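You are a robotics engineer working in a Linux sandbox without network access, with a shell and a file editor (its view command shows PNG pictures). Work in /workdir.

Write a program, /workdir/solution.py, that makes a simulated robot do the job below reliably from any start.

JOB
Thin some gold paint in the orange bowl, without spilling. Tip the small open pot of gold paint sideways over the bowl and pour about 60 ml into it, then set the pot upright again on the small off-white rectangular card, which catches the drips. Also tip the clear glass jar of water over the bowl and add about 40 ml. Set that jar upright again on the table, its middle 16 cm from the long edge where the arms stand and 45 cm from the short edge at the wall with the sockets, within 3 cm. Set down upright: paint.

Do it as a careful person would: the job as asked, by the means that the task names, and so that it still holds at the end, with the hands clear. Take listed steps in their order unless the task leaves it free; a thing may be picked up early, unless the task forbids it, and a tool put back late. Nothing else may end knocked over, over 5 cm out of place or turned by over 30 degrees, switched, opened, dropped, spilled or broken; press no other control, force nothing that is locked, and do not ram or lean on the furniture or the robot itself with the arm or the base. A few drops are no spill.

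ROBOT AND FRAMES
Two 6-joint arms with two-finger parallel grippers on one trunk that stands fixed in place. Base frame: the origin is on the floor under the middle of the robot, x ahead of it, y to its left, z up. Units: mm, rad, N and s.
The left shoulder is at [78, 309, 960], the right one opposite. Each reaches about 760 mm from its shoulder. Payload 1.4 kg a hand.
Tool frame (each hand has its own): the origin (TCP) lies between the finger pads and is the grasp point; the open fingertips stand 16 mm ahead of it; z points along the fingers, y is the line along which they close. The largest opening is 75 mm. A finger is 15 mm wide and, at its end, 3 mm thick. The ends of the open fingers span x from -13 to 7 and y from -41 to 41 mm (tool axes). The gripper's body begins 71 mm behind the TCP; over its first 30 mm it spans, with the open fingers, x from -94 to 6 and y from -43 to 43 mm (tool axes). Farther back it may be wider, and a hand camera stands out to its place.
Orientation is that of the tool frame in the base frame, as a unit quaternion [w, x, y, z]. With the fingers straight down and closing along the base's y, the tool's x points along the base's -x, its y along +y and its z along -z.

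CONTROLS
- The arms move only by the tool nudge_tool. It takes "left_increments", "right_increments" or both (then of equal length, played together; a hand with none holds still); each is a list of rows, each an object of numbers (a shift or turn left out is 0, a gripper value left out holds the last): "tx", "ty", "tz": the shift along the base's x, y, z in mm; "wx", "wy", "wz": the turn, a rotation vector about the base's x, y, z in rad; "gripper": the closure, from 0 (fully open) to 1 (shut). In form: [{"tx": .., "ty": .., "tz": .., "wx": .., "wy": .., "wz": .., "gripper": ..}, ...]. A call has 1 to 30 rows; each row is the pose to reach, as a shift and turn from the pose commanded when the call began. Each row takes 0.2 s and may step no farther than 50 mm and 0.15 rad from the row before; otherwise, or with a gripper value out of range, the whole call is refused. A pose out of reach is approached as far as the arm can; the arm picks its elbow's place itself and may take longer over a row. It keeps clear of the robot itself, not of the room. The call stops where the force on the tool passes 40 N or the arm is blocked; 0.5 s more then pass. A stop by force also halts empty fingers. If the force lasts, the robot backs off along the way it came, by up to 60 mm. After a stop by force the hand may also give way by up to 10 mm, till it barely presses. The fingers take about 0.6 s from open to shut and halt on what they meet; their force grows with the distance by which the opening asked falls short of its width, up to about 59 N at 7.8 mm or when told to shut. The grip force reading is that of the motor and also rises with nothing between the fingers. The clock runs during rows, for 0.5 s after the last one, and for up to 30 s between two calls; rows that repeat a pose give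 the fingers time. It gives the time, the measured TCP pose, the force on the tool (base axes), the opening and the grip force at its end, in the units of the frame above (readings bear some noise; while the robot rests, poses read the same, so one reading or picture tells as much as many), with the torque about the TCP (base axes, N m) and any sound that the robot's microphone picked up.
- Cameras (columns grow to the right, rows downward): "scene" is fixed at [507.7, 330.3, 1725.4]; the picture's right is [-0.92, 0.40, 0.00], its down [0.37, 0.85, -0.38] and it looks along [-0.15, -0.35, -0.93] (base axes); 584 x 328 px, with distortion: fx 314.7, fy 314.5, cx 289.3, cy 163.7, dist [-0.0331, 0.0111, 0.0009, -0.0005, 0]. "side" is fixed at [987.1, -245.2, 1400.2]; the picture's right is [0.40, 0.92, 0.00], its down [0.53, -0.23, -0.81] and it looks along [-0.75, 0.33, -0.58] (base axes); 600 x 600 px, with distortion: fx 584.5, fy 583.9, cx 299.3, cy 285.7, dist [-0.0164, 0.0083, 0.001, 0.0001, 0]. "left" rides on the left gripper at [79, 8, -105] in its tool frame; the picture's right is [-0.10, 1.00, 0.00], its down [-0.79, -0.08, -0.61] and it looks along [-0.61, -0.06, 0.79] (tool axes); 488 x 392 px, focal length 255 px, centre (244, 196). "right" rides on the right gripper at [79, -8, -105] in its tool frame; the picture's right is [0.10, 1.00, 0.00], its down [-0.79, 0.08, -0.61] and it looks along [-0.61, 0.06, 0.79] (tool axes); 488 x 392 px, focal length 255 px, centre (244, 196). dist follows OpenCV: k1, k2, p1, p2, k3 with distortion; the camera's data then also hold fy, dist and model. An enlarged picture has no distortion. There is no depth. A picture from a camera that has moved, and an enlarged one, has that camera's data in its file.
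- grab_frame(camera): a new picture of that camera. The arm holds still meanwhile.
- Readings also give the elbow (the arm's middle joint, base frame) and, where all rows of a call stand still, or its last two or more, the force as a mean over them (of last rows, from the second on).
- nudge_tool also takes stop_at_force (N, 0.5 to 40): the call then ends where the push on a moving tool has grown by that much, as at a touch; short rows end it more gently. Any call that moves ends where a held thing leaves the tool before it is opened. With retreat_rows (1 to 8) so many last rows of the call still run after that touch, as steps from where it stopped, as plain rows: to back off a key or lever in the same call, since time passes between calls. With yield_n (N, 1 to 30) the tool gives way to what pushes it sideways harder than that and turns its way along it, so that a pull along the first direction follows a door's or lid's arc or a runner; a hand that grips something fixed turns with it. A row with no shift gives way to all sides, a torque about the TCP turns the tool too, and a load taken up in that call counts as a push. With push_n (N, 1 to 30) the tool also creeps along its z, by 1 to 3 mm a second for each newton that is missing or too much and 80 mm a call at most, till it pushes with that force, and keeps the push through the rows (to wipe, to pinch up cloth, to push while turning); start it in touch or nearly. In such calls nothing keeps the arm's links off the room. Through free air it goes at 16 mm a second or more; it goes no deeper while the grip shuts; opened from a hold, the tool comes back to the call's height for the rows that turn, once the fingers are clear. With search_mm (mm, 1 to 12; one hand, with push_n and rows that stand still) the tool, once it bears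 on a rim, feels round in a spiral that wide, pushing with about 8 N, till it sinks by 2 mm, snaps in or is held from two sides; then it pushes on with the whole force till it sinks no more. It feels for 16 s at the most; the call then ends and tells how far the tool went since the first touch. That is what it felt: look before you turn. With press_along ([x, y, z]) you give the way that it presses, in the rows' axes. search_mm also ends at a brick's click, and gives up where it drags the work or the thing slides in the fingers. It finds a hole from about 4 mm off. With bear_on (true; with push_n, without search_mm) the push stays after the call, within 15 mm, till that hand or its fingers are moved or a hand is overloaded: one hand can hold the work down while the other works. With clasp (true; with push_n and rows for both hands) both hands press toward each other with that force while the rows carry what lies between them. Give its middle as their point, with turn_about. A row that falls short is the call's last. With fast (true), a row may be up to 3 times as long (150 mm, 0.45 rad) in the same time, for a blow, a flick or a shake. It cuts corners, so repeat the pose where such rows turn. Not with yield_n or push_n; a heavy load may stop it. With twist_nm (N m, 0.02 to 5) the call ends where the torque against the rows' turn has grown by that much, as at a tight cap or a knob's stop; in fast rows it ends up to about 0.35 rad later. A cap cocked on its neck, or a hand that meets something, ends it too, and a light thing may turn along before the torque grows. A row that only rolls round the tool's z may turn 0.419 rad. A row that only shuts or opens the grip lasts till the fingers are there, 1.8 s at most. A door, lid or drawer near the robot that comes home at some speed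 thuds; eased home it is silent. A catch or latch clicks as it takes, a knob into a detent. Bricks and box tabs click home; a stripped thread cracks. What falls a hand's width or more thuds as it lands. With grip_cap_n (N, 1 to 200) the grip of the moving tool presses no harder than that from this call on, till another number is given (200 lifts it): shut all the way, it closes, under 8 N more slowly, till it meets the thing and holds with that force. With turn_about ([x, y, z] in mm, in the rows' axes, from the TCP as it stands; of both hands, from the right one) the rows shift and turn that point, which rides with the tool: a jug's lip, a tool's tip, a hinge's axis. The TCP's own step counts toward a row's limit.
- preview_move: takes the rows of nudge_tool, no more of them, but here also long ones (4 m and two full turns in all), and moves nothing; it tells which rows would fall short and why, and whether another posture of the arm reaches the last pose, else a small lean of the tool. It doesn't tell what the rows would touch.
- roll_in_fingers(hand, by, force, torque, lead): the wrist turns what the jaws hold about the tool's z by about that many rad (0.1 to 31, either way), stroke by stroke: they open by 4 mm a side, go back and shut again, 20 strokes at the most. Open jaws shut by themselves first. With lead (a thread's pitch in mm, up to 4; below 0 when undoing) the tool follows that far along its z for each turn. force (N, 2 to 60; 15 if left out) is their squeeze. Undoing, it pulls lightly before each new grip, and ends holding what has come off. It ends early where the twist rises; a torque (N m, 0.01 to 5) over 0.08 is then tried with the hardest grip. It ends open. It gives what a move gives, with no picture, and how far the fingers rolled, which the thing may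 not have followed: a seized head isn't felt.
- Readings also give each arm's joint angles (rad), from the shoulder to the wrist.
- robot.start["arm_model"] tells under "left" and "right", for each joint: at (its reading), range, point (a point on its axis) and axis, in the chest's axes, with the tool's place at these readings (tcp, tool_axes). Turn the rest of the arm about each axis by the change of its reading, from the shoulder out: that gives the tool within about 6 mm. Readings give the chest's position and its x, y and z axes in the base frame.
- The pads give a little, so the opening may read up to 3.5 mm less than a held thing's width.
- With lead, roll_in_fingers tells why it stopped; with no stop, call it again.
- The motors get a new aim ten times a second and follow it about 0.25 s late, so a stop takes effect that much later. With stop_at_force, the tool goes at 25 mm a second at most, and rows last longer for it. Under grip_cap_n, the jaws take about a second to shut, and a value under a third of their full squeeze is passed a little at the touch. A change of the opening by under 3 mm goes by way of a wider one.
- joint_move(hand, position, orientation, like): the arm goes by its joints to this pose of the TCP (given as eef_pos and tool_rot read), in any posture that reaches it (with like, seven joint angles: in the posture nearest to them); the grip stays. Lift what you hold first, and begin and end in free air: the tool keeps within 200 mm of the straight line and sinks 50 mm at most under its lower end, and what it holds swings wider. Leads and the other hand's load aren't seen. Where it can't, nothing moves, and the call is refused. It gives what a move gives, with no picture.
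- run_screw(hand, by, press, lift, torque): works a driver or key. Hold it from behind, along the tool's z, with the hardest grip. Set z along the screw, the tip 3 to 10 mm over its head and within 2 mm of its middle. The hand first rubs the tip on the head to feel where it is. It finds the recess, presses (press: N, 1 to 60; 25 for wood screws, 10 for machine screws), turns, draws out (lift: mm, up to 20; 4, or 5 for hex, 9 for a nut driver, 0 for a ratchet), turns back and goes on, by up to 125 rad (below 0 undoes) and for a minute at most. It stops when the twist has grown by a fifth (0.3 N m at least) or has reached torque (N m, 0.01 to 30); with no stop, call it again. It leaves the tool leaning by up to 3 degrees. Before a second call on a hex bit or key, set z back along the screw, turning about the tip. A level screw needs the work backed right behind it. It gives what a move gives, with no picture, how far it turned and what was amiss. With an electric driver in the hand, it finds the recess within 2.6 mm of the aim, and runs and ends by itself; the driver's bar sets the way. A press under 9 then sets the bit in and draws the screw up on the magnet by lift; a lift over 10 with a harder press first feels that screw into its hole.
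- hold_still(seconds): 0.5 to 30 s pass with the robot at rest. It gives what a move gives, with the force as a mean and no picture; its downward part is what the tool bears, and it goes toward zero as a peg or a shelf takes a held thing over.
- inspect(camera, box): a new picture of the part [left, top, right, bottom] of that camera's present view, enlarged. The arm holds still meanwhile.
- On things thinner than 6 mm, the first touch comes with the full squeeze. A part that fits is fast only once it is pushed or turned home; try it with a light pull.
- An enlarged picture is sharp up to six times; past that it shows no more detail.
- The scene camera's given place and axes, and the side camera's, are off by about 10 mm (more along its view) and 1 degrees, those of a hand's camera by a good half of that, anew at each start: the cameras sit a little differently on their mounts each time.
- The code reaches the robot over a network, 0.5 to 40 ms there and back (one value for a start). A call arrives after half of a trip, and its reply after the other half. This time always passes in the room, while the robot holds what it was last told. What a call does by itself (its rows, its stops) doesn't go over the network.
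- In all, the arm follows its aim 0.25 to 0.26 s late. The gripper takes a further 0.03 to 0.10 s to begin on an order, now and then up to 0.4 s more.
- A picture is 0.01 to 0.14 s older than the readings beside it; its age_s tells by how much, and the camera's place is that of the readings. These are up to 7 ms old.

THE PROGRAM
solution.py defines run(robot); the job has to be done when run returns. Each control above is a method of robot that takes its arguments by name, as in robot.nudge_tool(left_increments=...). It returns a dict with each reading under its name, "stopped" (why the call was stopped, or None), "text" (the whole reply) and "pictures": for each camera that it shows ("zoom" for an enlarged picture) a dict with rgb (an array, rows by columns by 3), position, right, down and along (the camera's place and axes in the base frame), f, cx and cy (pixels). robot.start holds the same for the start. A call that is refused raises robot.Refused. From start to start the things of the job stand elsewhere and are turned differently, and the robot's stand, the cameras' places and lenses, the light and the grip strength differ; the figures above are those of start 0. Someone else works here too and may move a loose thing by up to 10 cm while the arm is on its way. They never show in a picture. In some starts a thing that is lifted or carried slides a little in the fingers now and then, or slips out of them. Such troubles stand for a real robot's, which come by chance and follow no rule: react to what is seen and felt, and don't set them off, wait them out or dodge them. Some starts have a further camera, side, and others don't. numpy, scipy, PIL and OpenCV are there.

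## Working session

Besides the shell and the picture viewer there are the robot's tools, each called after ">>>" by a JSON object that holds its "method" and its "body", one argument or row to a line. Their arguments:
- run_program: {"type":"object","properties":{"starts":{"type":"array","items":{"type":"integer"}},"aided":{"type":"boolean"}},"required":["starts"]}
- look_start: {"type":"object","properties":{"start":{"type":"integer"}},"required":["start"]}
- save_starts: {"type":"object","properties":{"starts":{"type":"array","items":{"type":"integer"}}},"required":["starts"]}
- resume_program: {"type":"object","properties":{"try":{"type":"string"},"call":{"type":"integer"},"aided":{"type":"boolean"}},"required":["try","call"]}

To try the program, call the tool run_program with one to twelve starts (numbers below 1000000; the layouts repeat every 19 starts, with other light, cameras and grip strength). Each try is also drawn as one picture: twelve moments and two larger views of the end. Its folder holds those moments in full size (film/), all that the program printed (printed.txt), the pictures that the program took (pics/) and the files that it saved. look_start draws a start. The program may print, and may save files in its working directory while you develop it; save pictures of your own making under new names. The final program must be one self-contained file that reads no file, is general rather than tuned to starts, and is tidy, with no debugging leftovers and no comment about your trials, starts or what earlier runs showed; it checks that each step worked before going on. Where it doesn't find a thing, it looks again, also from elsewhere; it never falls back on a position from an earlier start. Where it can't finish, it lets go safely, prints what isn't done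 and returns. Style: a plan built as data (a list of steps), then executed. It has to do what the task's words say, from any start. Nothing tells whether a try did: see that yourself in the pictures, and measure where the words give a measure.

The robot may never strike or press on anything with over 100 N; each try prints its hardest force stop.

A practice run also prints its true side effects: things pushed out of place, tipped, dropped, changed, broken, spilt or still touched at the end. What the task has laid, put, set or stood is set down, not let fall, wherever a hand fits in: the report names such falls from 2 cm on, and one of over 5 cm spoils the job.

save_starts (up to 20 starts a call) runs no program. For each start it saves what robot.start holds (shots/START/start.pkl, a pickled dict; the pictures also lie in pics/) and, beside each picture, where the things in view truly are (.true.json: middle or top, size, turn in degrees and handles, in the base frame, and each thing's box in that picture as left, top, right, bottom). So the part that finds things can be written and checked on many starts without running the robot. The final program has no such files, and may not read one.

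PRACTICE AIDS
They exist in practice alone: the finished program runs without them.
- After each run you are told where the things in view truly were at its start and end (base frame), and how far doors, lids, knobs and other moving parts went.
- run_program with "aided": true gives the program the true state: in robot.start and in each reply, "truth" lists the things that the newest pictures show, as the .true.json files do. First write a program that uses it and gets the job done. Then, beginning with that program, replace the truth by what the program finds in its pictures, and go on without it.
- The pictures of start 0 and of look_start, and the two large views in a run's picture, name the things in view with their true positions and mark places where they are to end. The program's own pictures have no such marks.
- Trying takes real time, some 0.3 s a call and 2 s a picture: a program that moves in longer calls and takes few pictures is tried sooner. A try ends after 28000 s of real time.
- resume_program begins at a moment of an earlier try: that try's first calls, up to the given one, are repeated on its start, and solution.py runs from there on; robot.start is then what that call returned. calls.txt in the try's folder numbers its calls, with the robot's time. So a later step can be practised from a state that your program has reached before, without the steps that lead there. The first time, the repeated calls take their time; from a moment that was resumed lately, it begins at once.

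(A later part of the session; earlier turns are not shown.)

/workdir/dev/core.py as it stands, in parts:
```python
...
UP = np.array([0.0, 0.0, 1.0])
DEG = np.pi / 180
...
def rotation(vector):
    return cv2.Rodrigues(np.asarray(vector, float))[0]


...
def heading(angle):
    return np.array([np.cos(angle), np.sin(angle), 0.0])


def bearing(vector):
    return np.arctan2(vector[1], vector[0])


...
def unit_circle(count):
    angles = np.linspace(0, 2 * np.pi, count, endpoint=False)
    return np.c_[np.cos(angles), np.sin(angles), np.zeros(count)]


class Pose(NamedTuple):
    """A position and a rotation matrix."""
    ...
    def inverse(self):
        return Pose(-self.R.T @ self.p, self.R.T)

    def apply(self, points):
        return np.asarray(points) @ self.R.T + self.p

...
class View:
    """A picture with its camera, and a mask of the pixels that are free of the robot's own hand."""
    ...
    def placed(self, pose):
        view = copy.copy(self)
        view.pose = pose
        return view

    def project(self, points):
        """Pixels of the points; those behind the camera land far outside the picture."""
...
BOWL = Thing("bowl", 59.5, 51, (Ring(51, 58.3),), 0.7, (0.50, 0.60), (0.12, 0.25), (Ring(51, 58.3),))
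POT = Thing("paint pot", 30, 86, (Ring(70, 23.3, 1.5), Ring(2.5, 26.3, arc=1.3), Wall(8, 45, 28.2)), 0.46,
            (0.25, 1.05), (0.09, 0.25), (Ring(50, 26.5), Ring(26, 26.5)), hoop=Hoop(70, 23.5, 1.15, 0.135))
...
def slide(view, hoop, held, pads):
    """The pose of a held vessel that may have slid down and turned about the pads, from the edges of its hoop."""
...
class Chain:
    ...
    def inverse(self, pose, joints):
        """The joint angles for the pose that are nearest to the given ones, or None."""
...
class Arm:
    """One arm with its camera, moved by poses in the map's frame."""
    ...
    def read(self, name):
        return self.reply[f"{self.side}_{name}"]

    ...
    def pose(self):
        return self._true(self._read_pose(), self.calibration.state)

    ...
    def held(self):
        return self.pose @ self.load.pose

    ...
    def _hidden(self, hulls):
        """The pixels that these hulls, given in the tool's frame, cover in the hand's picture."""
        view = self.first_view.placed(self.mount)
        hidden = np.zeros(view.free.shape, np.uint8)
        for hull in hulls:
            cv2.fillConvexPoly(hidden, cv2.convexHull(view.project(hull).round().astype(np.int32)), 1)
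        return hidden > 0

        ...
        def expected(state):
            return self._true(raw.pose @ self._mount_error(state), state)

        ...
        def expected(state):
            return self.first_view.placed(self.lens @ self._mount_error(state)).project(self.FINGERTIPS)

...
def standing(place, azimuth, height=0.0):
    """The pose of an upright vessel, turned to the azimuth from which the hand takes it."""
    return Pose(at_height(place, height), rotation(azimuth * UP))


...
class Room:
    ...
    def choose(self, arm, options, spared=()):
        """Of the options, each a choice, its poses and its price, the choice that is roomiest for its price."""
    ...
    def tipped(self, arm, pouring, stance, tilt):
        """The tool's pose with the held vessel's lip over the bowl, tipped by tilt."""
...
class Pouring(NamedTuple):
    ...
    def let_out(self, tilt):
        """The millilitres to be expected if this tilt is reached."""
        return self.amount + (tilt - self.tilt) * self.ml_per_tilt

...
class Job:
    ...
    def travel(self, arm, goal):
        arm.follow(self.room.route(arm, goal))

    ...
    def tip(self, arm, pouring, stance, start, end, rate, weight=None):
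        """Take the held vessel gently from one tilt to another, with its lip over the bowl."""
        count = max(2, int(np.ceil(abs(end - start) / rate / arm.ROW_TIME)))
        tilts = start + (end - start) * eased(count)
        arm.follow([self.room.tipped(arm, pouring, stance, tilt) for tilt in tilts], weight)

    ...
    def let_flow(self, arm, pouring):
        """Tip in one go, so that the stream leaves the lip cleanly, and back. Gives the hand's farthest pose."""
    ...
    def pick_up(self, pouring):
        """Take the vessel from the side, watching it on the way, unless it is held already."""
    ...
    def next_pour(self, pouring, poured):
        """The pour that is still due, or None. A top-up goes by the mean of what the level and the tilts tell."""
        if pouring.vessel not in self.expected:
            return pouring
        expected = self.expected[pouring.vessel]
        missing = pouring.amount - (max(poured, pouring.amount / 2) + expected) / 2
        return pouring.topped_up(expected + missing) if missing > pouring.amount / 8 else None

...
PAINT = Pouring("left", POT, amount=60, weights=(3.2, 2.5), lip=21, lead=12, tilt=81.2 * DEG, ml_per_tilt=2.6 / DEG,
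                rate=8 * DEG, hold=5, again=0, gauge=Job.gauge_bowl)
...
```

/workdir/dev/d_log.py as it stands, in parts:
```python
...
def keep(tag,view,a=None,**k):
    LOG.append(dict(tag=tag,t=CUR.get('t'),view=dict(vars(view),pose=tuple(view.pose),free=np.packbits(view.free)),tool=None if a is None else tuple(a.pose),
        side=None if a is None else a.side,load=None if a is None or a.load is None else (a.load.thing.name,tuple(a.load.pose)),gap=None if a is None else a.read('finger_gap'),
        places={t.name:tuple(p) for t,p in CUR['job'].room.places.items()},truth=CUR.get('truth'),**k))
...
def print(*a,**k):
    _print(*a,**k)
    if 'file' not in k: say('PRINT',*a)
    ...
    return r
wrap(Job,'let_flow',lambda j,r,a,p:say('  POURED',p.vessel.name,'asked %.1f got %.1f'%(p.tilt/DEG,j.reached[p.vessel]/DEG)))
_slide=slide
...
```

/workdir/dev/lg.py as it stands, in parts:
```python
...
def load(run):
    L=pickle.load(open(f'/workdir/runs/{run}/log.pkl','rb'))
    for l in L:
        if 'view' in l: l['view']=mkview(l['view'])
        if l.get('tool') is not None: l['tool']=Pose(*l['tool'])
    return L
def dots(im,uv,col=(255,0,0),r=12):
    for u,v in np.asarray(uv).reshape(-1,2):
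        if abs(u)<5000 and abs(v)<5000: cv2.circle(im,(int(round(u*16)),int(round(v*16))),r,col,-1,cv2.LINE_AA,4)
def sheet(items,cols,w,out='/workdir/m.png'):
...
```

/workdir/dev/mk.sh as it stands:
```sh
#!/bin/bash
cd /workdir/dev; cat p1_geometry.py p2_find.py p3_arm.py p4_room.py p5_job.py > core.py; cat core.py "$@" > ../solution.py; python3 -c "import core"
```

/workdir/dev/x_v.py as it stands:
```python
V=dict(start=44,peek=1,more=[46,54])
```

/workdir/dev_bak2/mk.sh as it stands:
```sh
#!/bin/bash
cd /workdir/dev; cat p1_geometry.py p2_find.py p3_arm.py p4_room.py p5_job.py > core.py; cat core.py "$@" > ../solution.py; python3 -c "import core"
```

```bash
cd /workdir/dev; sed -i "s|'asked %.1f got %.1f'%(p.tilt/DEG,j.reached\[p.vessel\]/DEG)|'asked %.1f expected %.1f'%(p.tilt/DEG,j.expected[p.vessel])|" d_log.py
cat > x_paint.py <<'E'

def true_of(name='poster paint jar'):
    return ([t for t in (CUR.get('truth') or []) if t['name']==name] or [None])[0]
def snap(job,arm,tag):
    raw=View(job.robot.grab_frame(camera=arm.side)['pictures'][arm.side])
    finger=arm.FINGER+[0,arm.read('finger_gap')/2,0]; raw.free=~arm._hidden([finger,finger*[1,-1,1],arm.RAIL])
    v=raw.placed(arm.pose@arm.mount); keep(tag,v,arm,mount=tuple(arm.mount),joints=arm.joints); return v
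def zoom(job,arm,tag,point,half):
    m=arm.first_view.placed(arm.pose@arm.mount).project(point)
    box=np.r_[m-half,m+half].astype(int); box=np.clip(box,0,[488,392,488,392]).tolist()
    z=View(job.robot.inspect(camera=arm.side,box=box)['pictures']['zoom']).placed(arm.pose@arm.mount); keep(tag,z,arm,mount=tuple(arm.mount))
_wait=Arm.wait
def wait(arm,seconds):
    _wait(arm,seconds)
    if seconds==PAINT.hold:
        job=CUR['job']; snap(job,arm,'full'); zoom(job,arm,'fullzoom',arm.held.apply(50*UP),np.array([110,88])); t=true_of()
        print('full: believed %.1f true %s'%(arm.held.tilt/DEG,t and t['tilt']))
Arm.wait=wait
def measured_pour(self,pouring):
    self.pick_up(pouring); arm=self.arms['left']
    def gauge(tag):
        g=pouring.gauge(self,arm); snap(self,arm,tag)
        zoom(self,arm,tag+'pot',arm.held.apply(28*UP),np.array([75,60])); zoom(self,arm,tag+'bowl',self.room.places[BOWL].p+30*UP,np.array([90,72])); return g
    if V.get('base'): return
    before=gauge('before'); farthest=self.let_flow(arm,pouring); e0=self.expected[POT]
    poured=gauge('after')-before; self.expected[POT]=pouring.let_out((farthest@arm.load.pose).tilt)
    due=self.next_pour(pouring,poured)
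    print('before %.0f gauge %.0f expected %.1f then %.1f top-up %s'%(before,poured,e0,self.expected[POT],due and round(due.amount)))
def dump(self):
    arm=self.arms['left']; pouring=PAINT._replace(tilt=102*DEG); real=self.room.places[BOWL]; self.room.places[BOWL._replace(name='real bowl')]=real
    self.room.places[BOWL]=standing(np.array([self.room.front.point[0]+110,400.,0]),0,)
    options=[]
    for turn in range(-60,61,12):
        for aside in (-45,45,-54,54,-63,63,-35,35,25,-25):
            st=bearing(self.room.places[BOWL].p-arm.foot)+turn*DEG,aside*DEG
            options.append((st,[self.room.tipped(arm,pouring,st,t*DEG) for t in (0,30,60,90,112)],0.2*(turn*DEG)**2+(abs(aside)-45)**2/700))
    st=self.room.choose(arm,options,(BOWL,))
    self.travel(arm,self.room.tipped(arm,pouring,st,0)); self.tip(arm,pouring,st,0,110*DEG,18*DEG); arm.wait(25)
    snap(self,arm,'dumped'); t=true_of(); print('dump tilt',t and t['tilt'])
PLAN=[PLAN[0],PLAN[1],PLAN[2],PLAN[3],('pour',measured_pour,PAINT),('dump',dump)]
E
echo "V=dict()" > x_v.py; ./mk.sh x_v.py d_log.py x_paint.py
```

```text
(no output)
```

>>> {"method": "run_program", "body": {
  "starts": [185,191,193],
  "aided": true
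}}

```text
start 185: the program ran to its end; ended at 141 s after 66 calls; force stops 0; side effects: paint jar tipped; spilled 31 ml or g; paint jar is still touched; something was spilt; picture: runs/050_start185/film.png
truly, at the start (base frame, mm): poster paint jar middle [428.0, 214.0, 793.0], turned -33.0 degrees; bead bowl middle [441.0, 29.0, 775.0], turned -14.0 degrees; cardboard gift tag middle [474.0, 327.0, 751.0], turned 62.0 degrees; rinsing jar middle [322.0, -144.0, 795.0], turned 113.0 degrees; craft table front top [395.0, 120.0, 750.0], turned -90.0 degrees; lid middle [330.0, 270.0, 757.0], turned -90.0 degrees
truly, at the end (base frame, mm): poster paint jar middle [385.0, 382.0, 899.0], turned -12.0 degrees; bead bowl middle [441.0, 29.0, 775.0], turned -14.0 degrees; cardboard gift tag middle [474.0, 327.0, 751.0], turned 62.0 degrees; rinsing jar middle [322.0, -144.0, 795.0], turned 113.0 degrees; craft table front top [395.0, 120.0, 750.0], turned -90.0 degrees; lid middle [330.0, 270.0, 757.0], turned -90.0 degrees; cream board disc middle [702.0, 405.0, 751.0], turned -90.0 degrees; plain cardboard petal middle [604.0, 625.0, 751.0], turned -76.0 degrees; socket switch middle [602.0, -608.0, 920.0], turned to 0.0 degrees (shut 0.0, open 16.0); scalloped mirror petal middle [758.0, 216.0, 766.0], turned -90.0 degrees; narrow mirror petal middle [756.0, 190.0, 757.0], turned -90.0 degrees
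truly, parts that move: socket switch turns from 0 (shut) to 16 (open) degrees: 0 at the start, 0 to 0 on the way, 0 at the end; glue gun trigger turns from 0 (shut) to 16 (open) degrees: -0 at the start, -0 to -0 on the way, -0 at the end; glue gun stand turns from 0 (shut) to 135 (open) degrees: -0 at the start, -0 to -0 on the way, -0 at the end; glue gun switch slides from 0 (shut) to 9 (open) mm: -0 at the start, -0 to -0 on the way, -0 at the end
full: believed 80.7 true 86
before 0 gauge 86 expected 58.7 then 58.7 top-up None
dump tilt 116
Done.

start 191: the program ran to its end; ended at 163 s after 81 calls; force stops 0; side effects: paint jar tipped; spilled 29 ml or g; paint jar is still touched; something was spilt; picture: runs/050_start191/film.png
truly, at the start (base frame, mm): poster paint jar middle [568.0, 73.0, 793.0], turned 158.0 degrees; bead bowl middle [535.0, -65.0, 775.0], turned 96.0 degrees; cardboard gift tag middle [574.0, 214.0, 751.0], turned 110.0 degrees; rinsing jar middle [410.0, -217.0, 795.0], turned 32.0 degrees; craft table front top [495.0, 70.0, 750.0], turned -90.0 degrees; lid middle [430.0, 220.0, 757.0], turned -90.0 degrees
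truly, at the end (base frame, mm): poster paint jar middle [496.0, 357.0, 911.0], turned 161.0 degrees; bead bowl middle [535.0, -65.0, 775.0], turned 96.0 degrees; cardboard gift tag middle [574.0, 214.0, 751.0], turned 110.0 degrees; rinsing jar middle [410.0, -217.0, 795.0], turned 32.0 degrees; craft table front top [495.0, 70.0, 750.0], turned -90.0 degrees; lid middle [430.0, 220.0, 757.0], turned -90.0 degrees; cream board disc middle [802.0, 355.0, 751.0], turned -90.0 degrees; scalloped mirror petal middle [858.0, 166.0, 766.0], turned -90.0 degrees; narrow mirror petal middle [856.0, 140.0, 757.0], turned -90.0 degrees
truly, parts that move: socket switch turns from 0 (shut) to 16 (open) degrees: 0 at the start, 0 to 0 on the way, 0 at the end; glue gun trigger turns from 0 (shut) to 16 (open) degrees: -0 at the start, -0 to -0 on the way, -0 at the end; glue gun stand turns from 0 (shut) to 135 (open) degrees: -0 at the start, -0 to -0 on the way, -0 at the end; glue gun switch slides from 0 (shut) to 9 (open) mm: -0 at the start, -0 to -0 on the way, -0 at the end
Trouble in the step 'pour': the left arm could not tip the paint pot back.
full: believed 81.5 true 86
before 0 gauge 84 expected 60.8 then 60.8 top-up None
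dump tilt 113
Done.

start 193: the program ran to its end; ended at 149 s after 67 calls; force stops 0; side effects: paint jar tipped; spilled 46 ml or g; paint jar is still touched; something was spilt; picture: runs/050_start193/film.png
truly, at the start (base frame, mm): poster paint jar middle [504.0, 88.0, 793.0], turned 29.0 degrees; bead bowl middle [514.0, -149.0, 775.0], turned 27.0 degrees; cardboard gift tag middle [543.0, 256.0, 751.0], turned 110.0 degrees; rinsing jar middle [382.0, -245.0, 795.0], turned -88.0 degrees; craft table front top [445.0, 20.0, 750.0], turned -90.0 degrees; lid middle [380.0, 170.0, 757.0], turned -90.0 degrees
truly, at the end (base frame, mm): poster paint jar middle [430.0, 435.0, 896.0], turned 8.0 degrees; bead bowl middle [514.0, -149.0, 775.0], turned 27.0 degrees; cardboard gift tag middle [543.0, 256.0, 751.0], turned 110.0 degrees; rinsing jar middle [382.0, -245.0, 795.0], turned -88.0 degrees; craft table front top [445.0, 20.0, 750.0], turned -90.0 degrees; plain cardboard petal middle [654.0, 525.0, 751.0], turned -76.0 degrees; lid middle [380.0, 170.0, 757.0], turned -90.0 degrees; mirror tray middle [640.0, 662.0, 759.0], turned -87.0 degrees; cream board disc middle [752.0, 305.0, 751.0], turned -90.0 degrees; paste dish middle [755.0, 617.0, 766.0], turned -90.0 degrees; plain cardboard petal middle [794.0, 528.0, 751.0], turned -98.0 degrees
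truly, parts that move: glue gun trigger turns from 0 (shut) to 16 (open) degrees: -0 at the start, -0 to -0 on the way, -0 at the end; glue gun stand turns from 0 (shut) to 135 (open) degrees: -0 at the start, -0 to -0 on the way, -0 at the end; socket switch turns from 0 (shut) to 16 (open) degrees: 0 at the start, 0 to 0 on the way, 0 at the end; glue gun switch slides from 0 (shut) to 9 (open) mm: -0 at the start, -0 to -0 on the way, -0 at the end
full: believed 81.2 true 81
before 0 gauge 54 expected 60.1 then 53.1 top-up None
dump tilt 104
Done.
```

```bash
cd /workdir/runs; for s in 185 191 193; do echo == $s; grep -v "  fit\|note" 050_start$s/log.txt | sed -n '/pick_up/,$p' | cut -c1-190 | head -60; done
```

```text
== 185
 100  45.4 look 5 pick_up>locate>look_down 2 True gap 75.0
 100  45.4   azimuth -22 radial -14
 105  49.8   move l 8 [380. 231. 862.] err [ 1.8 -0.1  3.4] lat 0.6 [-0.3 -0.2  0.1] F [-0.5, -0.4, 2.5] 75.0
 107  49.8 look 6 pick_up 3 True gap 75.0
 111  52.8   move l 7 [393. 224. 826.] err [-2.9  1.4 -1.5] lat 0.2 [-0.2  0.5 -0.1] F [-2.3, 1.2, 0.9] 75.0
 113  52.8 look 7 pick_up 4 True gap 75.0
 115  55.3   move l 5 [409. 216. 813.] err [-1.4 -0.4  0.2] lat -0.9 [-0.1  0.  -0.4] F [-3.5, 1.6, 1.8] 75.0
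 118  55.3 look 8 pick_up 5 True gap 75.0
 122  58.1   move l 6 [430. 209. 794.] err [ 0.6  0.1 -0. ] lat 0.3 [ 0.3 -0.   0.1] F [-0.1, 0.6, 0.0] 75.0
 124  59.4   grip 1.0 57.6 58.5 [430.7 208.4 793.7]
 127  59.4 look 9 pick_up>check_hold 6 True gap 57.6 ves [429.9 208.8 793. ] 0.0 [([428.0, 213.0, 793.0], 0)]
 130  59.4   SLIDE drop -0.2 turn 0.5 tilt 0.5 z 793.2
 132  61.8   move l 4 [431. 209. 794.] err [1.5 0.2 0.2] lat 0.8 [ 0.1 -0.1  0. ] F [-1.9, -0.3, -2.9] 57.6
 136  63.9   move l 8 [428. 209. 869.] err [-2.3  1.8 -5.1] lat 0.7 [ 0.1  0.9 -0.1] F [0.0, 1.0, -5.5] 57.6
 138  63.9 look 11 pick_up>check_hold 7 True gap 57.6 ves [426.2 209.8 867.4] 1.0 [([424.0, 214.0, 867.0], 1)]
 141  63.9   SLIDE drop -0.0 turn 0.0 tilt 1.0 z 867.4
 144  66.5   move l 5 [438. 129. 876.] err [-0.5  1.5  2.8] lat 1.3 [-0.2 -0.  -0.6] F [-3.9, 3.0, -2.0] 57.6
 147  66.5 look 13 gauge_bowl>check_hold 8 True gap 57.6 ves [436.9 129.3 875.8] 0.3 [([435.0, 133.0, 875.0], 0)]
 149  66.5   SLIDE drop -0.0 turn 0.0 tilt 0.3 z 875.8
 152  66.5   stance [-23.6  45. ] radial -36
 157  69.9   move l 6 [436.  22. 879.] err [0.4 0.2 5.5] lat 0.3 [-0.4 -0.2 -0.4] F [-3.6, 4.3, -2.4] 57.6
 163  73.3   move l 14 [415.  13. 874.] err [ 1.4 -0.1  0.8] lat -0.1 [ 0.7 -1.4 -0.1] F [-5.0, 1.7, -2.4] 57.6
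 166  73.3 look 18 let_flow>aim_at_bowl>check_hold 9 True gap 57.6 ves [413.2  12.3 872.9] 43.0 [([412.0, 17.0, 872.0], 43)]
 169  73.3   SLIDE drop -1.2 turn 7.5 tilt 38.0 z 873.7
 174  76.2   move l 6 [412.  12. 869.] err [1.9 0.7 0.5] lat 0.6 [ 0.3 -0.4  0.6] F [-5.5, 1.3, -2.3] 57.6
 191  80.8   move l 20 [412.  11. 859.] err [ 1.1 -1.   0.7] lat -1.3 [ 0.2 -0.9  0.2] F [-8.1, 1.4, -0.8] 57.6
 218  86.3 PRINT full: believed 80.7 true 86
 226  88.8   move l 8 [406.  18. 894.] err [ 1.7  0.4 -4.2] lat 2.8 [-0.6  1.1  0.2] F [5.6, -1.7, -1.0] 57.6
 240  94.3   move l 12 [408.  17. 868.] err [ 1.6 -1.9 -4.2] lat -0.7 [-0.4  1.5  0.3] F [2.4, -1.6, -2.1] 57.6
 247  97.8   POURED paint pot asked 81.2 expected 58.7
 254 100.5   move l 10 [347.  -5. 877.] err [ 3.2 -1.2  4.1] lat 1.8 [-0.8  0.5  0.5] F [0.6, -0.1, 1.4] 57.6
 255 100.5 look 22 gauge_bowl>check_hold 10 True gap 57.6 ves [348.1  -3.3 876.8] 0.7 [([346.0, 2.0, 875.0], 8)]
 258 100.5   SLIDE drop -0.0 turn -0.0 tilt 0.7 z 876.8
 261 100.5 PRINT before 0 gauge 86 expected 58.7 then 58.7 top-up None
 277 108.2   move l 24 [387. 389. 870.] err [ 2.8 -2.3 -3.7] lat -3.6 [-0.7  0.4 -0.7] F [1.0, -0.6, -1.7] 57.6
 305 115.7   move l 32 [387. 378. 899.] err [1.7 0.1 0.2] lat -1.2 [-0.2  0.7  0.2] F [-0.3, -4.5, -0.4] 57.5
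 373 141.2 PRINT dump tilt 116
 373 141.2 PRINT Done.
 373 141.2 END [ 432.8 -189.3  750. ] scale 1.005 [ 0.   0.   0.  -0.7  0.7  0. ] {'water jar': array([ 322.6, -150.1]), 'card': array([477.2, 323. ]), 'bowl': array([382., 400.]), 'real bow
== 191
  93  47.4 look 5 pick_up>locate>look_down 2 True gap 75.2
  93  47.4   azimuth -38 radial -22
 100  52.6   move l 9 [527. 127. 856.] err [-1.4 -1.6 -3.6] lat -2.2 [0.5 0.7 0.4] F [3.2, -0.6, -0.4] 75.2
 103  52.6 look 6 pick_up 3 True gap 75.2
 106  55.6   move l 7 [540. 118. 830.] err [-2.7  3.2  2.1] lat 0.7 [0.3 0.3 0.1] F [-3.5, 2.5, 1.8] 75.2
 108  55.6 look 7 pick_up 4 True gap 75.2
 111  58.1   move l 5 [555. 106. 813.] err [-0.7  0.7  0.7] lat 0.1 [-0.1  0.2 -0.1] F [-4.2, 2.3, 1.2] 75.2
 114  58.1 look 8 pick_up 5 True gap 75.2
 116  60.9   move l 6 [573.  94. 794.] err [-0.1 -0.1 -0.2] lat -0.2 [-0.1  0.1 -0.1] F [-5.1, 2.3, 1.2] 75.2
 118  62.2   grip 1.0 57.6 57.9 [573.6  93.2 794.6]
 120  62.2 look 9 pick_up>check_hold 6 True gap 57.6 ves [572.5  94.2 792.7] 0.1 [([569.0, 73.0, 793.0], 0)]
 123  62.2   SLIDE drop -1.8 turn 0.5 tilt 0.5 z 794.5
 127  64.4   move l 4 [574.  94. 796.] err [ 1.4 -1.   2.1] lat 0.2 [-0.  -0.3 -0. ] F [0.6, 0.5, -3.2] 57.6
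 131  66.6   move l 8 [570.  95. 864.] err [-3.4  1.8 -9.4] lat -1.1 [0.3 1.  0.1] F [-0.3, 0.2, -4.5] 57.3
 133  66.6 look 11 pick_up>check_hold 7 True gap 57.3 ves [568.6  95.9 862.6] 1.2 [([566.0, 75.0, 860.0], 1)]
 136  66.6   SLIDE drop 0.4 turn 1.5 tilt 0.6 z 862.2
 139  68.9   move l 3 [566.  51. 885.] err [ 0.2 -0.9 11.6] lat -0.4 [-0.4 -1.  -0.5] F [-5.7, 3.3, -2.4] 57.3
 141  68.9 look 13 gauge_bowl>check_hold 8 True gap 57.3 ves [564.2  51.  884.7] 1.2 [([560.0, 31.0, 883.0], 1)]
 144  68.9   SLIDE drop -0.0 turn -0.0 tilt 1.2 z 884.7
 147  68.9   stance [ 0.1 45. ] radial -36
 154  73.0   move l 9 [536. -54. 884.] err [0.4 0.3 9.8] lat 0.3 [-0.5 -0.2 -0.6] F [-4.5, 5.3, -3.2] 57.3
 163  76.3   move l 14 [518. -73. 878.] err [-0.8 -1.5  5.1] lat -3.9 [ 0.5 -1.  -0. ] F [-1.6, 1.4, -1.3] 57.3
 165  76.3 look 18 let_flow>aim_at_bowl>check_hold 9 True gap 57.3 ves [514.5 -74.1 877. ] 43.9 [([510.0, -92.0, 874.0], 42)]
 169  76.3   SLIDE drop 0.8 turn 3.0 tilt 41.8 z 876.4
 175  79.3   move l 6 [520. -70. 870.] err [1.9 0.4 1. ] lat -0.6 [ 0.5 -0.8  0.2] F [-6.3, 3.7, -2.2] 57.3
 175  79.3 PRINT Trouble in the step 'pour': the left arm could not tip the paint pot back.
 175  79.3 RECOVER
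 187  83.5   move l 13 [518. -68. 868.] err [-2.   1.9 -6.8] lat 1.3 [0.2 1.3 0.1] F [-1.8, 2.1, -3.7] 57.3
 199  87.7   move l 10 [508.  48. 886.] err [-0.6 -3.1 11.7] lat -3.2 [-0.6 -0.6 -0.4] F [-0.5, 0.4, -0.5] 57.3
 201  87.7 look 20 gauge_bowl>check_hold 10 True gap 57.3 ves [507.   46.6 885.7] 1.1 [([504.0, 28.0, 884.0], 1)]
 205  87.7   SLIDE drop -0.0 turn -0.0 tilt 1.1 z 885.7
 211  87.7   stance [12.2 45. ] radial -36
 225  93.0   move l 6 [538. -53. 885.] err [ 0.2 -0.1  9.7] lat -0.1 [-0.7 -0.1 -0.5] F [-2.4, 4.4, -2.8] 57.3
 235  96.4   move l 14 [523. -74. 867.] err [-1.8 -0.5 -7.2] lat 3.9 [1.2 0.2 0.2] F [10.0, -6.9, -2.2] 57.3
 237  96.4 look 25 let_flow>aim_at_bowl>check_hold 11 True gap 57.3 ves [521.  -74.2 864.7] 44.0 [([518.0, -91.0, 863.0], 45)]
 240  96.4   SLIDE drop -1.2 turn 5.5 tilt 40.1 z 865.4
 246  99.3   move l 6 [523. -75. 875.] err [1.3 0.7 5.7] lat -3.2 [ 0.4 -0.9 -0.2] F [-6.6, 1.8, -3.1] 57.3
 262 103.9   move l 20 [523. -76. 867.] err [ 1.  -0.7  3.9] lat -3.7 [ 0.2 -0.7  0.3] F [-2.6, 0.5, -1.7] 57.5
 288 109.4 PRINT full: believed 81.5 true 86
 294 111.7   move l 8 [517. -68. 893.] err [ 1.7  1.3 -5.5] lat 3.5 [-0.6  0.9  0.3] F [-9.4, 5.9, -5.1] 57.4
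 306 117.2   move l 12 [520. -68. 873.] err [2.1 0.3 0.2] lat 0.3 [-1.1  0.3  0.5] F [1.9, -0.9, -0.2] 57.4
 314 120.7   POURED paint pot asked 81.2 expected 60.8
 321 123.5   move l 6 [482.  36. 870.] err [-0.3 -2.2 -2.7] lat -2.1 [-0.2  0.6 -0.5] F [3.1, -3.6, -1.9] 57.4
 323 123.5 look 29 gauge_bowl>check_hold 12 True gap 57.4 ves [481.   34.6 870.7] 0.7 [([478.0, 17.0, 868.0], 7)]
 326 123.5   SLIDE drop 0.2 turn 0.0 tilt 0.7 z 870.5
 329 123.5 PRINT before 0 gauge 84 expected 60.8 then 60.8 top-up None
 340 130.1   move l 16 [491. 390. 872.] err [ 2.3 -2.5 -2.1] lat -3.2 [-0.6  0.1 -0.6] F [5.3, -0.3, -2.0] 57.4
 369 137.6   move l 32 [495. 381. 911.] err [2.6 0.9 8.2] lat -7.6 [ 1.  -1.1 -0. ] F [0.1, 1.0, 1.5] 57.3
 433 163.1 PRINT dump tilt 113
 433 163.1 PRINT Done.
 433 163.1 END [ 537.6 -217.5  750. ] scale 1.010 [0.  0.  0.  0.3 0.7 0. ] {'water jar': array([ 415.8, -203.7]), 'card': array([576.9, 234.6]), 'bowl': array([485., 400.]), 'real bowl': ar
== 193
  97  48.7 look 5 pick_up>locate>look_down 2 True gap 74.9
  97  48.7   azimuth -26 radial -26
 104  53.2   move l 8 [457. 102. 860.] err [-0.9 -2.1 -0.1] lat -2.3 [0.3 0.4 0.2] F [2.6, -1.3, 1.0] 74.9
 106  53.2 look 6 pick_up 3 True gap 74.9
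 109  56.4   move l 7 [470.  96. 827.] err [-4.2  0.1  0.5] lat -1.7 [0.  0.3 0.2] F [-3.1, 1.5, 1.2] 74.9
 111  56.4 look 7 pick_up 4 True gap 74.9
 114  59.0   move l 5 [488.  87. 813.] err [-0.5 -0.5 -0.5] lat -0.7 [-0.  -0.  -0.1] F [-2.9, -0.2, 3.0] 74.9
 116  59.0 look 8 pick_up 5 True gap 74.9
 120  61.7   move l 5 [508.  81. 795.] err [-0.9  0.8  1.3] lat 0.3 [ 0.1  0.1 -0. ] F [-3.5, 0.7, 2.2] 74.9
 123  63.0   grip 1.0 58.8 53.9 [508.4  80.4 795.3]
 126  63.0 look 9 pick_up>check_hold 6 True gap 58.8 ves [508.1  80.7 792.6] 0.1 [([504.0, 88.0, 793.0], 0)]
 129  63.0   SLIDE drop -0.8 turn 0.5 tilt 0.4 z 793.4
 132  65.5   move l 4 [508.  79. 796.] err [-0.  -1.   1.9] lat -1.0 [-0.1 -0.  -0.2] F [-1.1, 0.0, -1.9] 58.8
 136  68.2   move l 8 [504.  81. 867.] err [-3.3  1.3 -6.8] lat 0.0 [ 0.4  1.  -0.1] F [-1.1, 0.3, -4.2] 58.5
 139  68.2 look 11 pick_up>check_hold 7 True gap 58.5 ves [504.2  82.3 864.6] 1.3 [([499.0, 91.0, 865.0], 2)]
 142  68.2   SLIDE drop -0.0 turn 0.0 tilt 1.3 z 864.6
 147  71.7   move l 7 [499. -54. 883.] err [-1.8  0.9  8.6] lat 0.4 [-0.5 -0.1 -0.9] F [-2.1, 3.0, -2.7] 58.5
 149  71.7 look 13 gauge_bowl>check_hold 8 True gap 58.5 ves [498.5 -54.  880.3] 0.2 [([493.0, -47.0, 880.0], 0)]
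 152  71.7   SLIDE drop -0.2 turn 0.0 tilt 0.2 z 880.5
 157  71.7   stance [-20.8  63. ] radial -45
 166  76.9   move l 6 [ 513. -160.  886.] err [ 1.   2.1 10.2] lat 2.1 [-0.8 -0.3  0.4] F [-5.7, 7.5, -1.8] 58.5
 179  80.3   move l 14 [ 495. -178.  884.] err [0.6 0.  8.1] lat -5.1 [ 0.4 -1.3 -0.1] F [-1.3, 0.5, -1.7] 58.5
 181  80.3 look 18 let_flow>aim_at_bowl>check_hold 9 True gap 58.5 ves [ 493.3 -179.3  881.2] 43.7 [([487.0, -172.0, 882.0], 43)]
 186  80.3   SLIDE drop -0.0 turn 0.0 tilt 43.7 z 881.2
 195  83.1   move l 6 [ 493. -179.  866.] err [-1.1  0.6 -5. ] lat 3.9 [ 0.5 -0.  -0.1] F [-2.5, 2.1, -2.2] 58.5
 233  87.7   move l 20 [ 494. -179.  862.] err [-1.7 -1.2 -3.1] lat 2.6 [ 0.5 -0.3 -0.1] F [-6.4, 3.6, -0.3] 57.4
 292  93.3 PRINT full: believed 81.2 true 81
 312  95.7   move l 8 [ 488. -172.  884.] err [ -1.2  -0.1 -16.1] lat 10.1 [ 0.1  1.7 -0.1] F [8.5, -5.9, -3.0] 57.4
 330 101.2   move l 12 [ 486. -172.  857.] err [ -2.1   0.3 -17. ] lat -0.2 [ 0.3  1.7 -0.3] F [6.2, -7.3, -2.4] 57.4
 337 104.7   POURED paint pot asked 81.2 expected 60.1
 344 108.2   move l 11 [502. -62. 879.] err [ 1.7 -6.4  4.7] lat -6.1 [-1.1 -0.1 -0.8] F [0.2, 0.2, 0.9] 57.4
 347 108.2 look 22 gauge_bowl>check_hold 10 True gap 57.4 ves [502.  -63.1 878.1] 1.2 [([495.0, -56.0, 875.0], 4)]
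 351 108.2   SLIDE drop 2.4 turn 6.0 tilt 6.6 z 875.7
 354 108.2 PRINT before 0 gauge 54 expected 60.1 then 53.1 top-up None
 368 116.3   move l 24 [436. 407. 867.] err [ -0.3  -1.8 -10.4] lat -1.1 [-0.9  1.3  0.3] F [1.7, -0.2, -2.6] 57.4
 404 123.8   move l 32 [437. 419. 893.] err [ 3.7  0.9 -5.3] lat -0.8 [-1.6 -0.9 -0.5] F [-0.3, -0.3, 1.2] 57.2
 490 149.4 PRINT dump tilt 104
 490 149.4 PRINT Done.
 490 149.4 END [ 485.7 -284.1  750. ] scale 0.992 [ 0.   0.   0.   0.4 -0.3  0. ] {'water jar': array([ 387.5, -252.6]), 'card': array([547.9, 244.7]), 'bowl': array([437., 400.]), 'real bow
```

```bash
cd /workdir/dev; cat > t_s1.py <<'E'
from lg import *
import sys
items=[]
for run in sys.argv[1:]:
    L=load(run); R=[i for i,l in enumerate(L) if l['tag']=='rim']
    for i in [R[0]]+R[-3:]:
        l=L[i]; v=l['view']; h0=Pose(*l['load'][1]); h=slide(v,POT.hoop,h0,h0.inverse().p); im=v.rgb.copy()
        im=(255*(im/np.percentile(im,97)).clip(0,1)**0.8).astype(np.uint8)
        ring=POT.hoop.radius*unit_circle(24)+POT.hoop.height*UP
        dots(im,v.project(h0.apply(ring)),(0,0,255),28); dots(im,v.project(h.apply(ring)),(255,0,0),20)
        items.append((f'{run[9:]} {i} {im.shape[1]}',im))
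sheet(items,4,470)
E
python3 t_s1.py 050_start185 050_start191 050_start193
```

```text
(no output)
```

View /workdir/m.png

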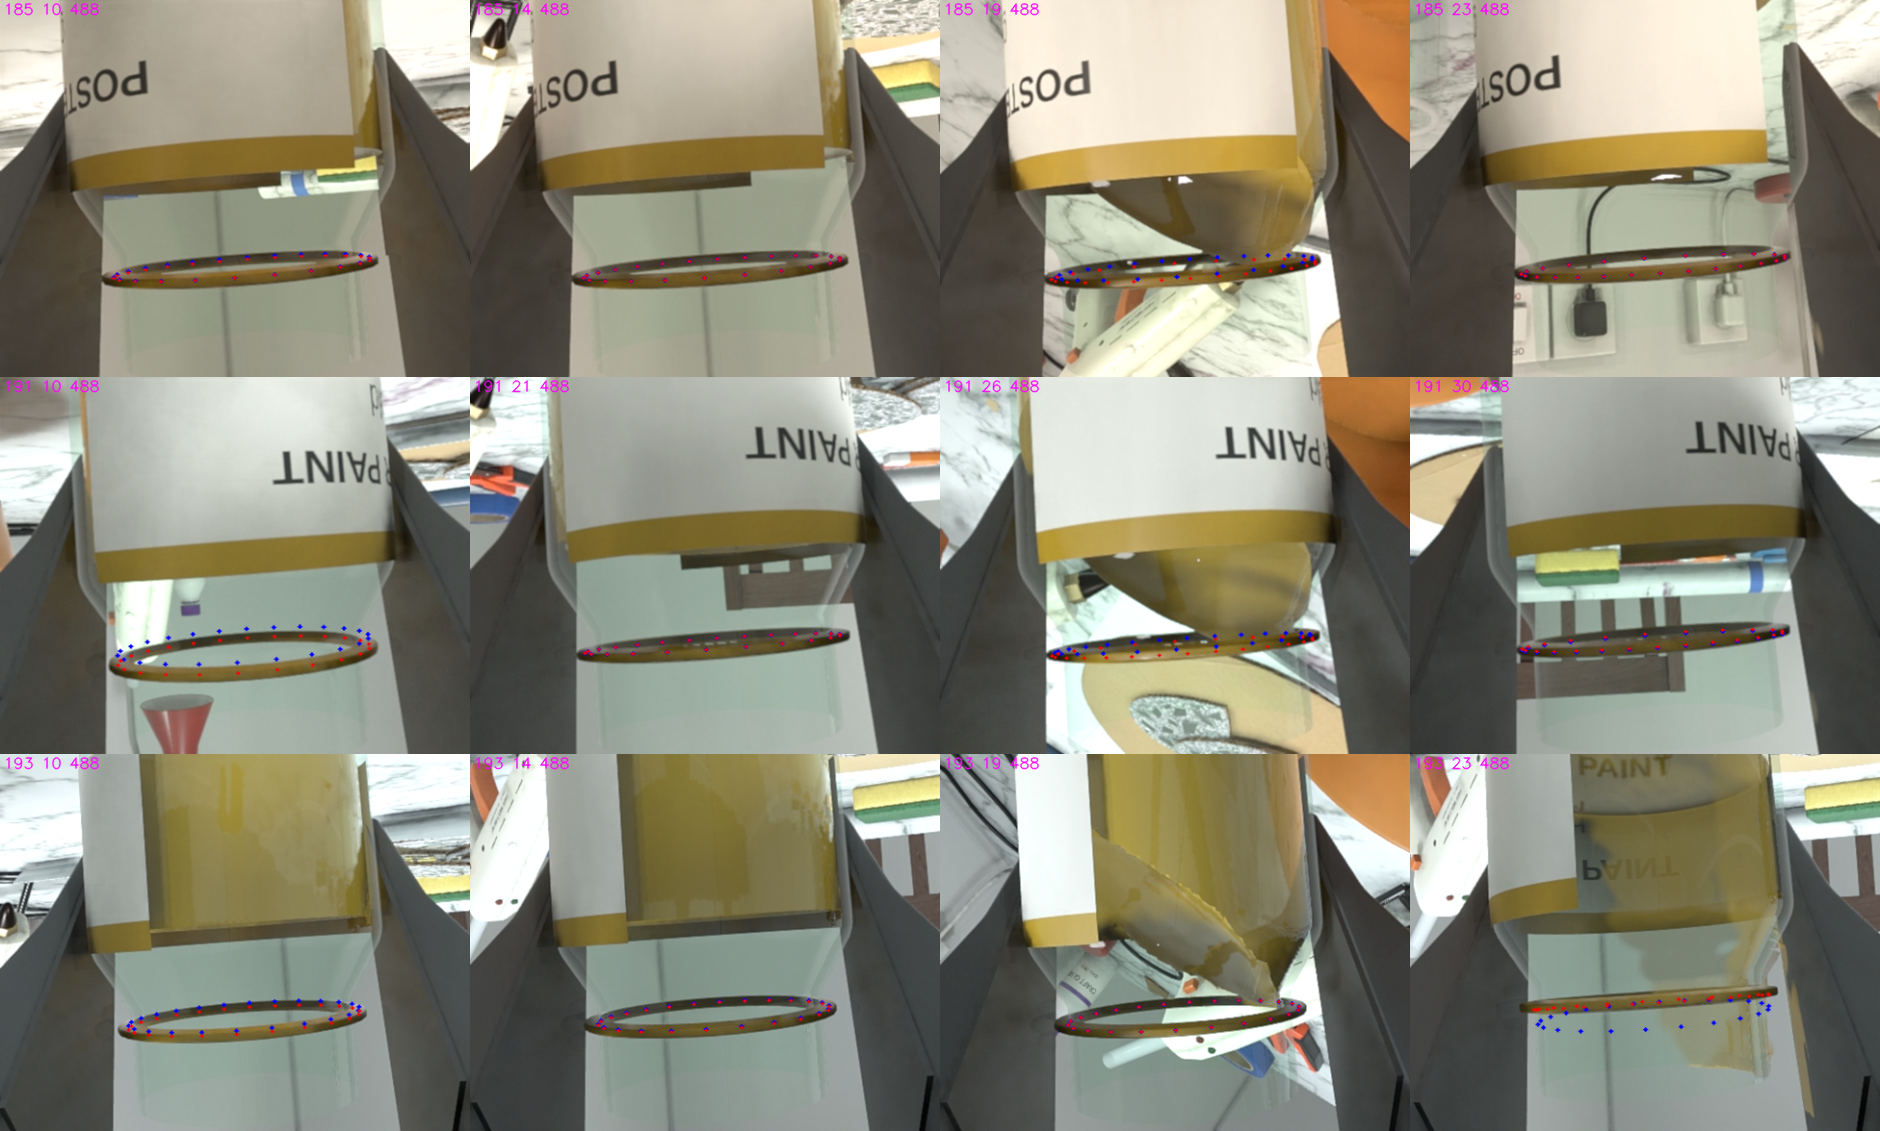

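```bash
cd /workdir/dev; cat > t_s2.py <<'E'
from lg import *
import sys
items=[]
for run in sys.argv[1:]:
    L=load(run); R=[i for i,l in enumerate(L) if l['tag']=='rim']
    h0=Pose(*L[R[1]]['load'][1])
    for i in [R[0]]+R[-3:]:
        l=L[i-1]; v=l['view'].placed(Pose(*L[i]['mount'])); k=2.2
        px=v.project(h0.apply(35*UP)).astype(int); x0,y0=px-(105,85)
        im=cv2.resize(v.rgb[y0:y0+170,x0:x0+210],None,fx=k,fy=k,interpolation=cv2.INTER_CUBIC)
        e=bearing(h0.inverse().apply(v.pose.p))
        arc=np.array([heading(e+t*DEG) for t in range(-75,76,25)])
        for h,col in((h0,(0,0,255)),(h0@Pose(44*UP-rotation([0,-7.5*DEG,0])@(44*UP)+1.2*UP,rotation([0,-7.5*DEG,0])),(255,0,0))):
            dots(im,(v.project(h.apply(4.7*UP+26.5*arc))-(x0,y0)+0.5)*k-0.5,col,20)
        items.append((f'{run[9:]} {i}',im))
print(h0.inverse().apply(v.pose.p))
sheet(items,4,462)
E
python3 t_s2.py 050_start185 050_start191 050_start193; ls ../runs/*/log.pkl | wc -l; grep -l "ves.*\[(\[" ../runs/*/log.txt | awk -F/ '{print $3}' | tr '\n' ' '
```

```text
[-142.74561776    9.43710449   54.07726769]
93
009_start0 009_start21 009_start26 009_start28 010_start0 010_start13 010_start2 010_start4 010_start7 010_start9 011_start38 011_start40 011_start45 011_start47 011_start50 011_start51 012_start57 012_start59 012_start64 012_start66 012_start69 012_start70 013_start76 013_start79 013_start83 013_start84 013_start88 013_start94 014_start100 014_start101 014_start103 014_start105 014_start106 014_start96 014_start98 014_start99 015_start114 015_start117 015_start122 015_start126 015_start130 015_start132 016_start114 016_start126 016_start47 016_start83 016_start96 017_start41 017_start43 017_start49 017_start54 017_start62 017_start72 018_start42 018_start44 018_start46 018_start48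 018_start52 018_start53 019_start133 019_start134 019_start136 019_start44 019_start46 019_start53 020_start135 020_start137 020_start138 020_start140 021_start142 021_start143 021_start144 021_start145 050_start185 050_start191 050_start193 
```

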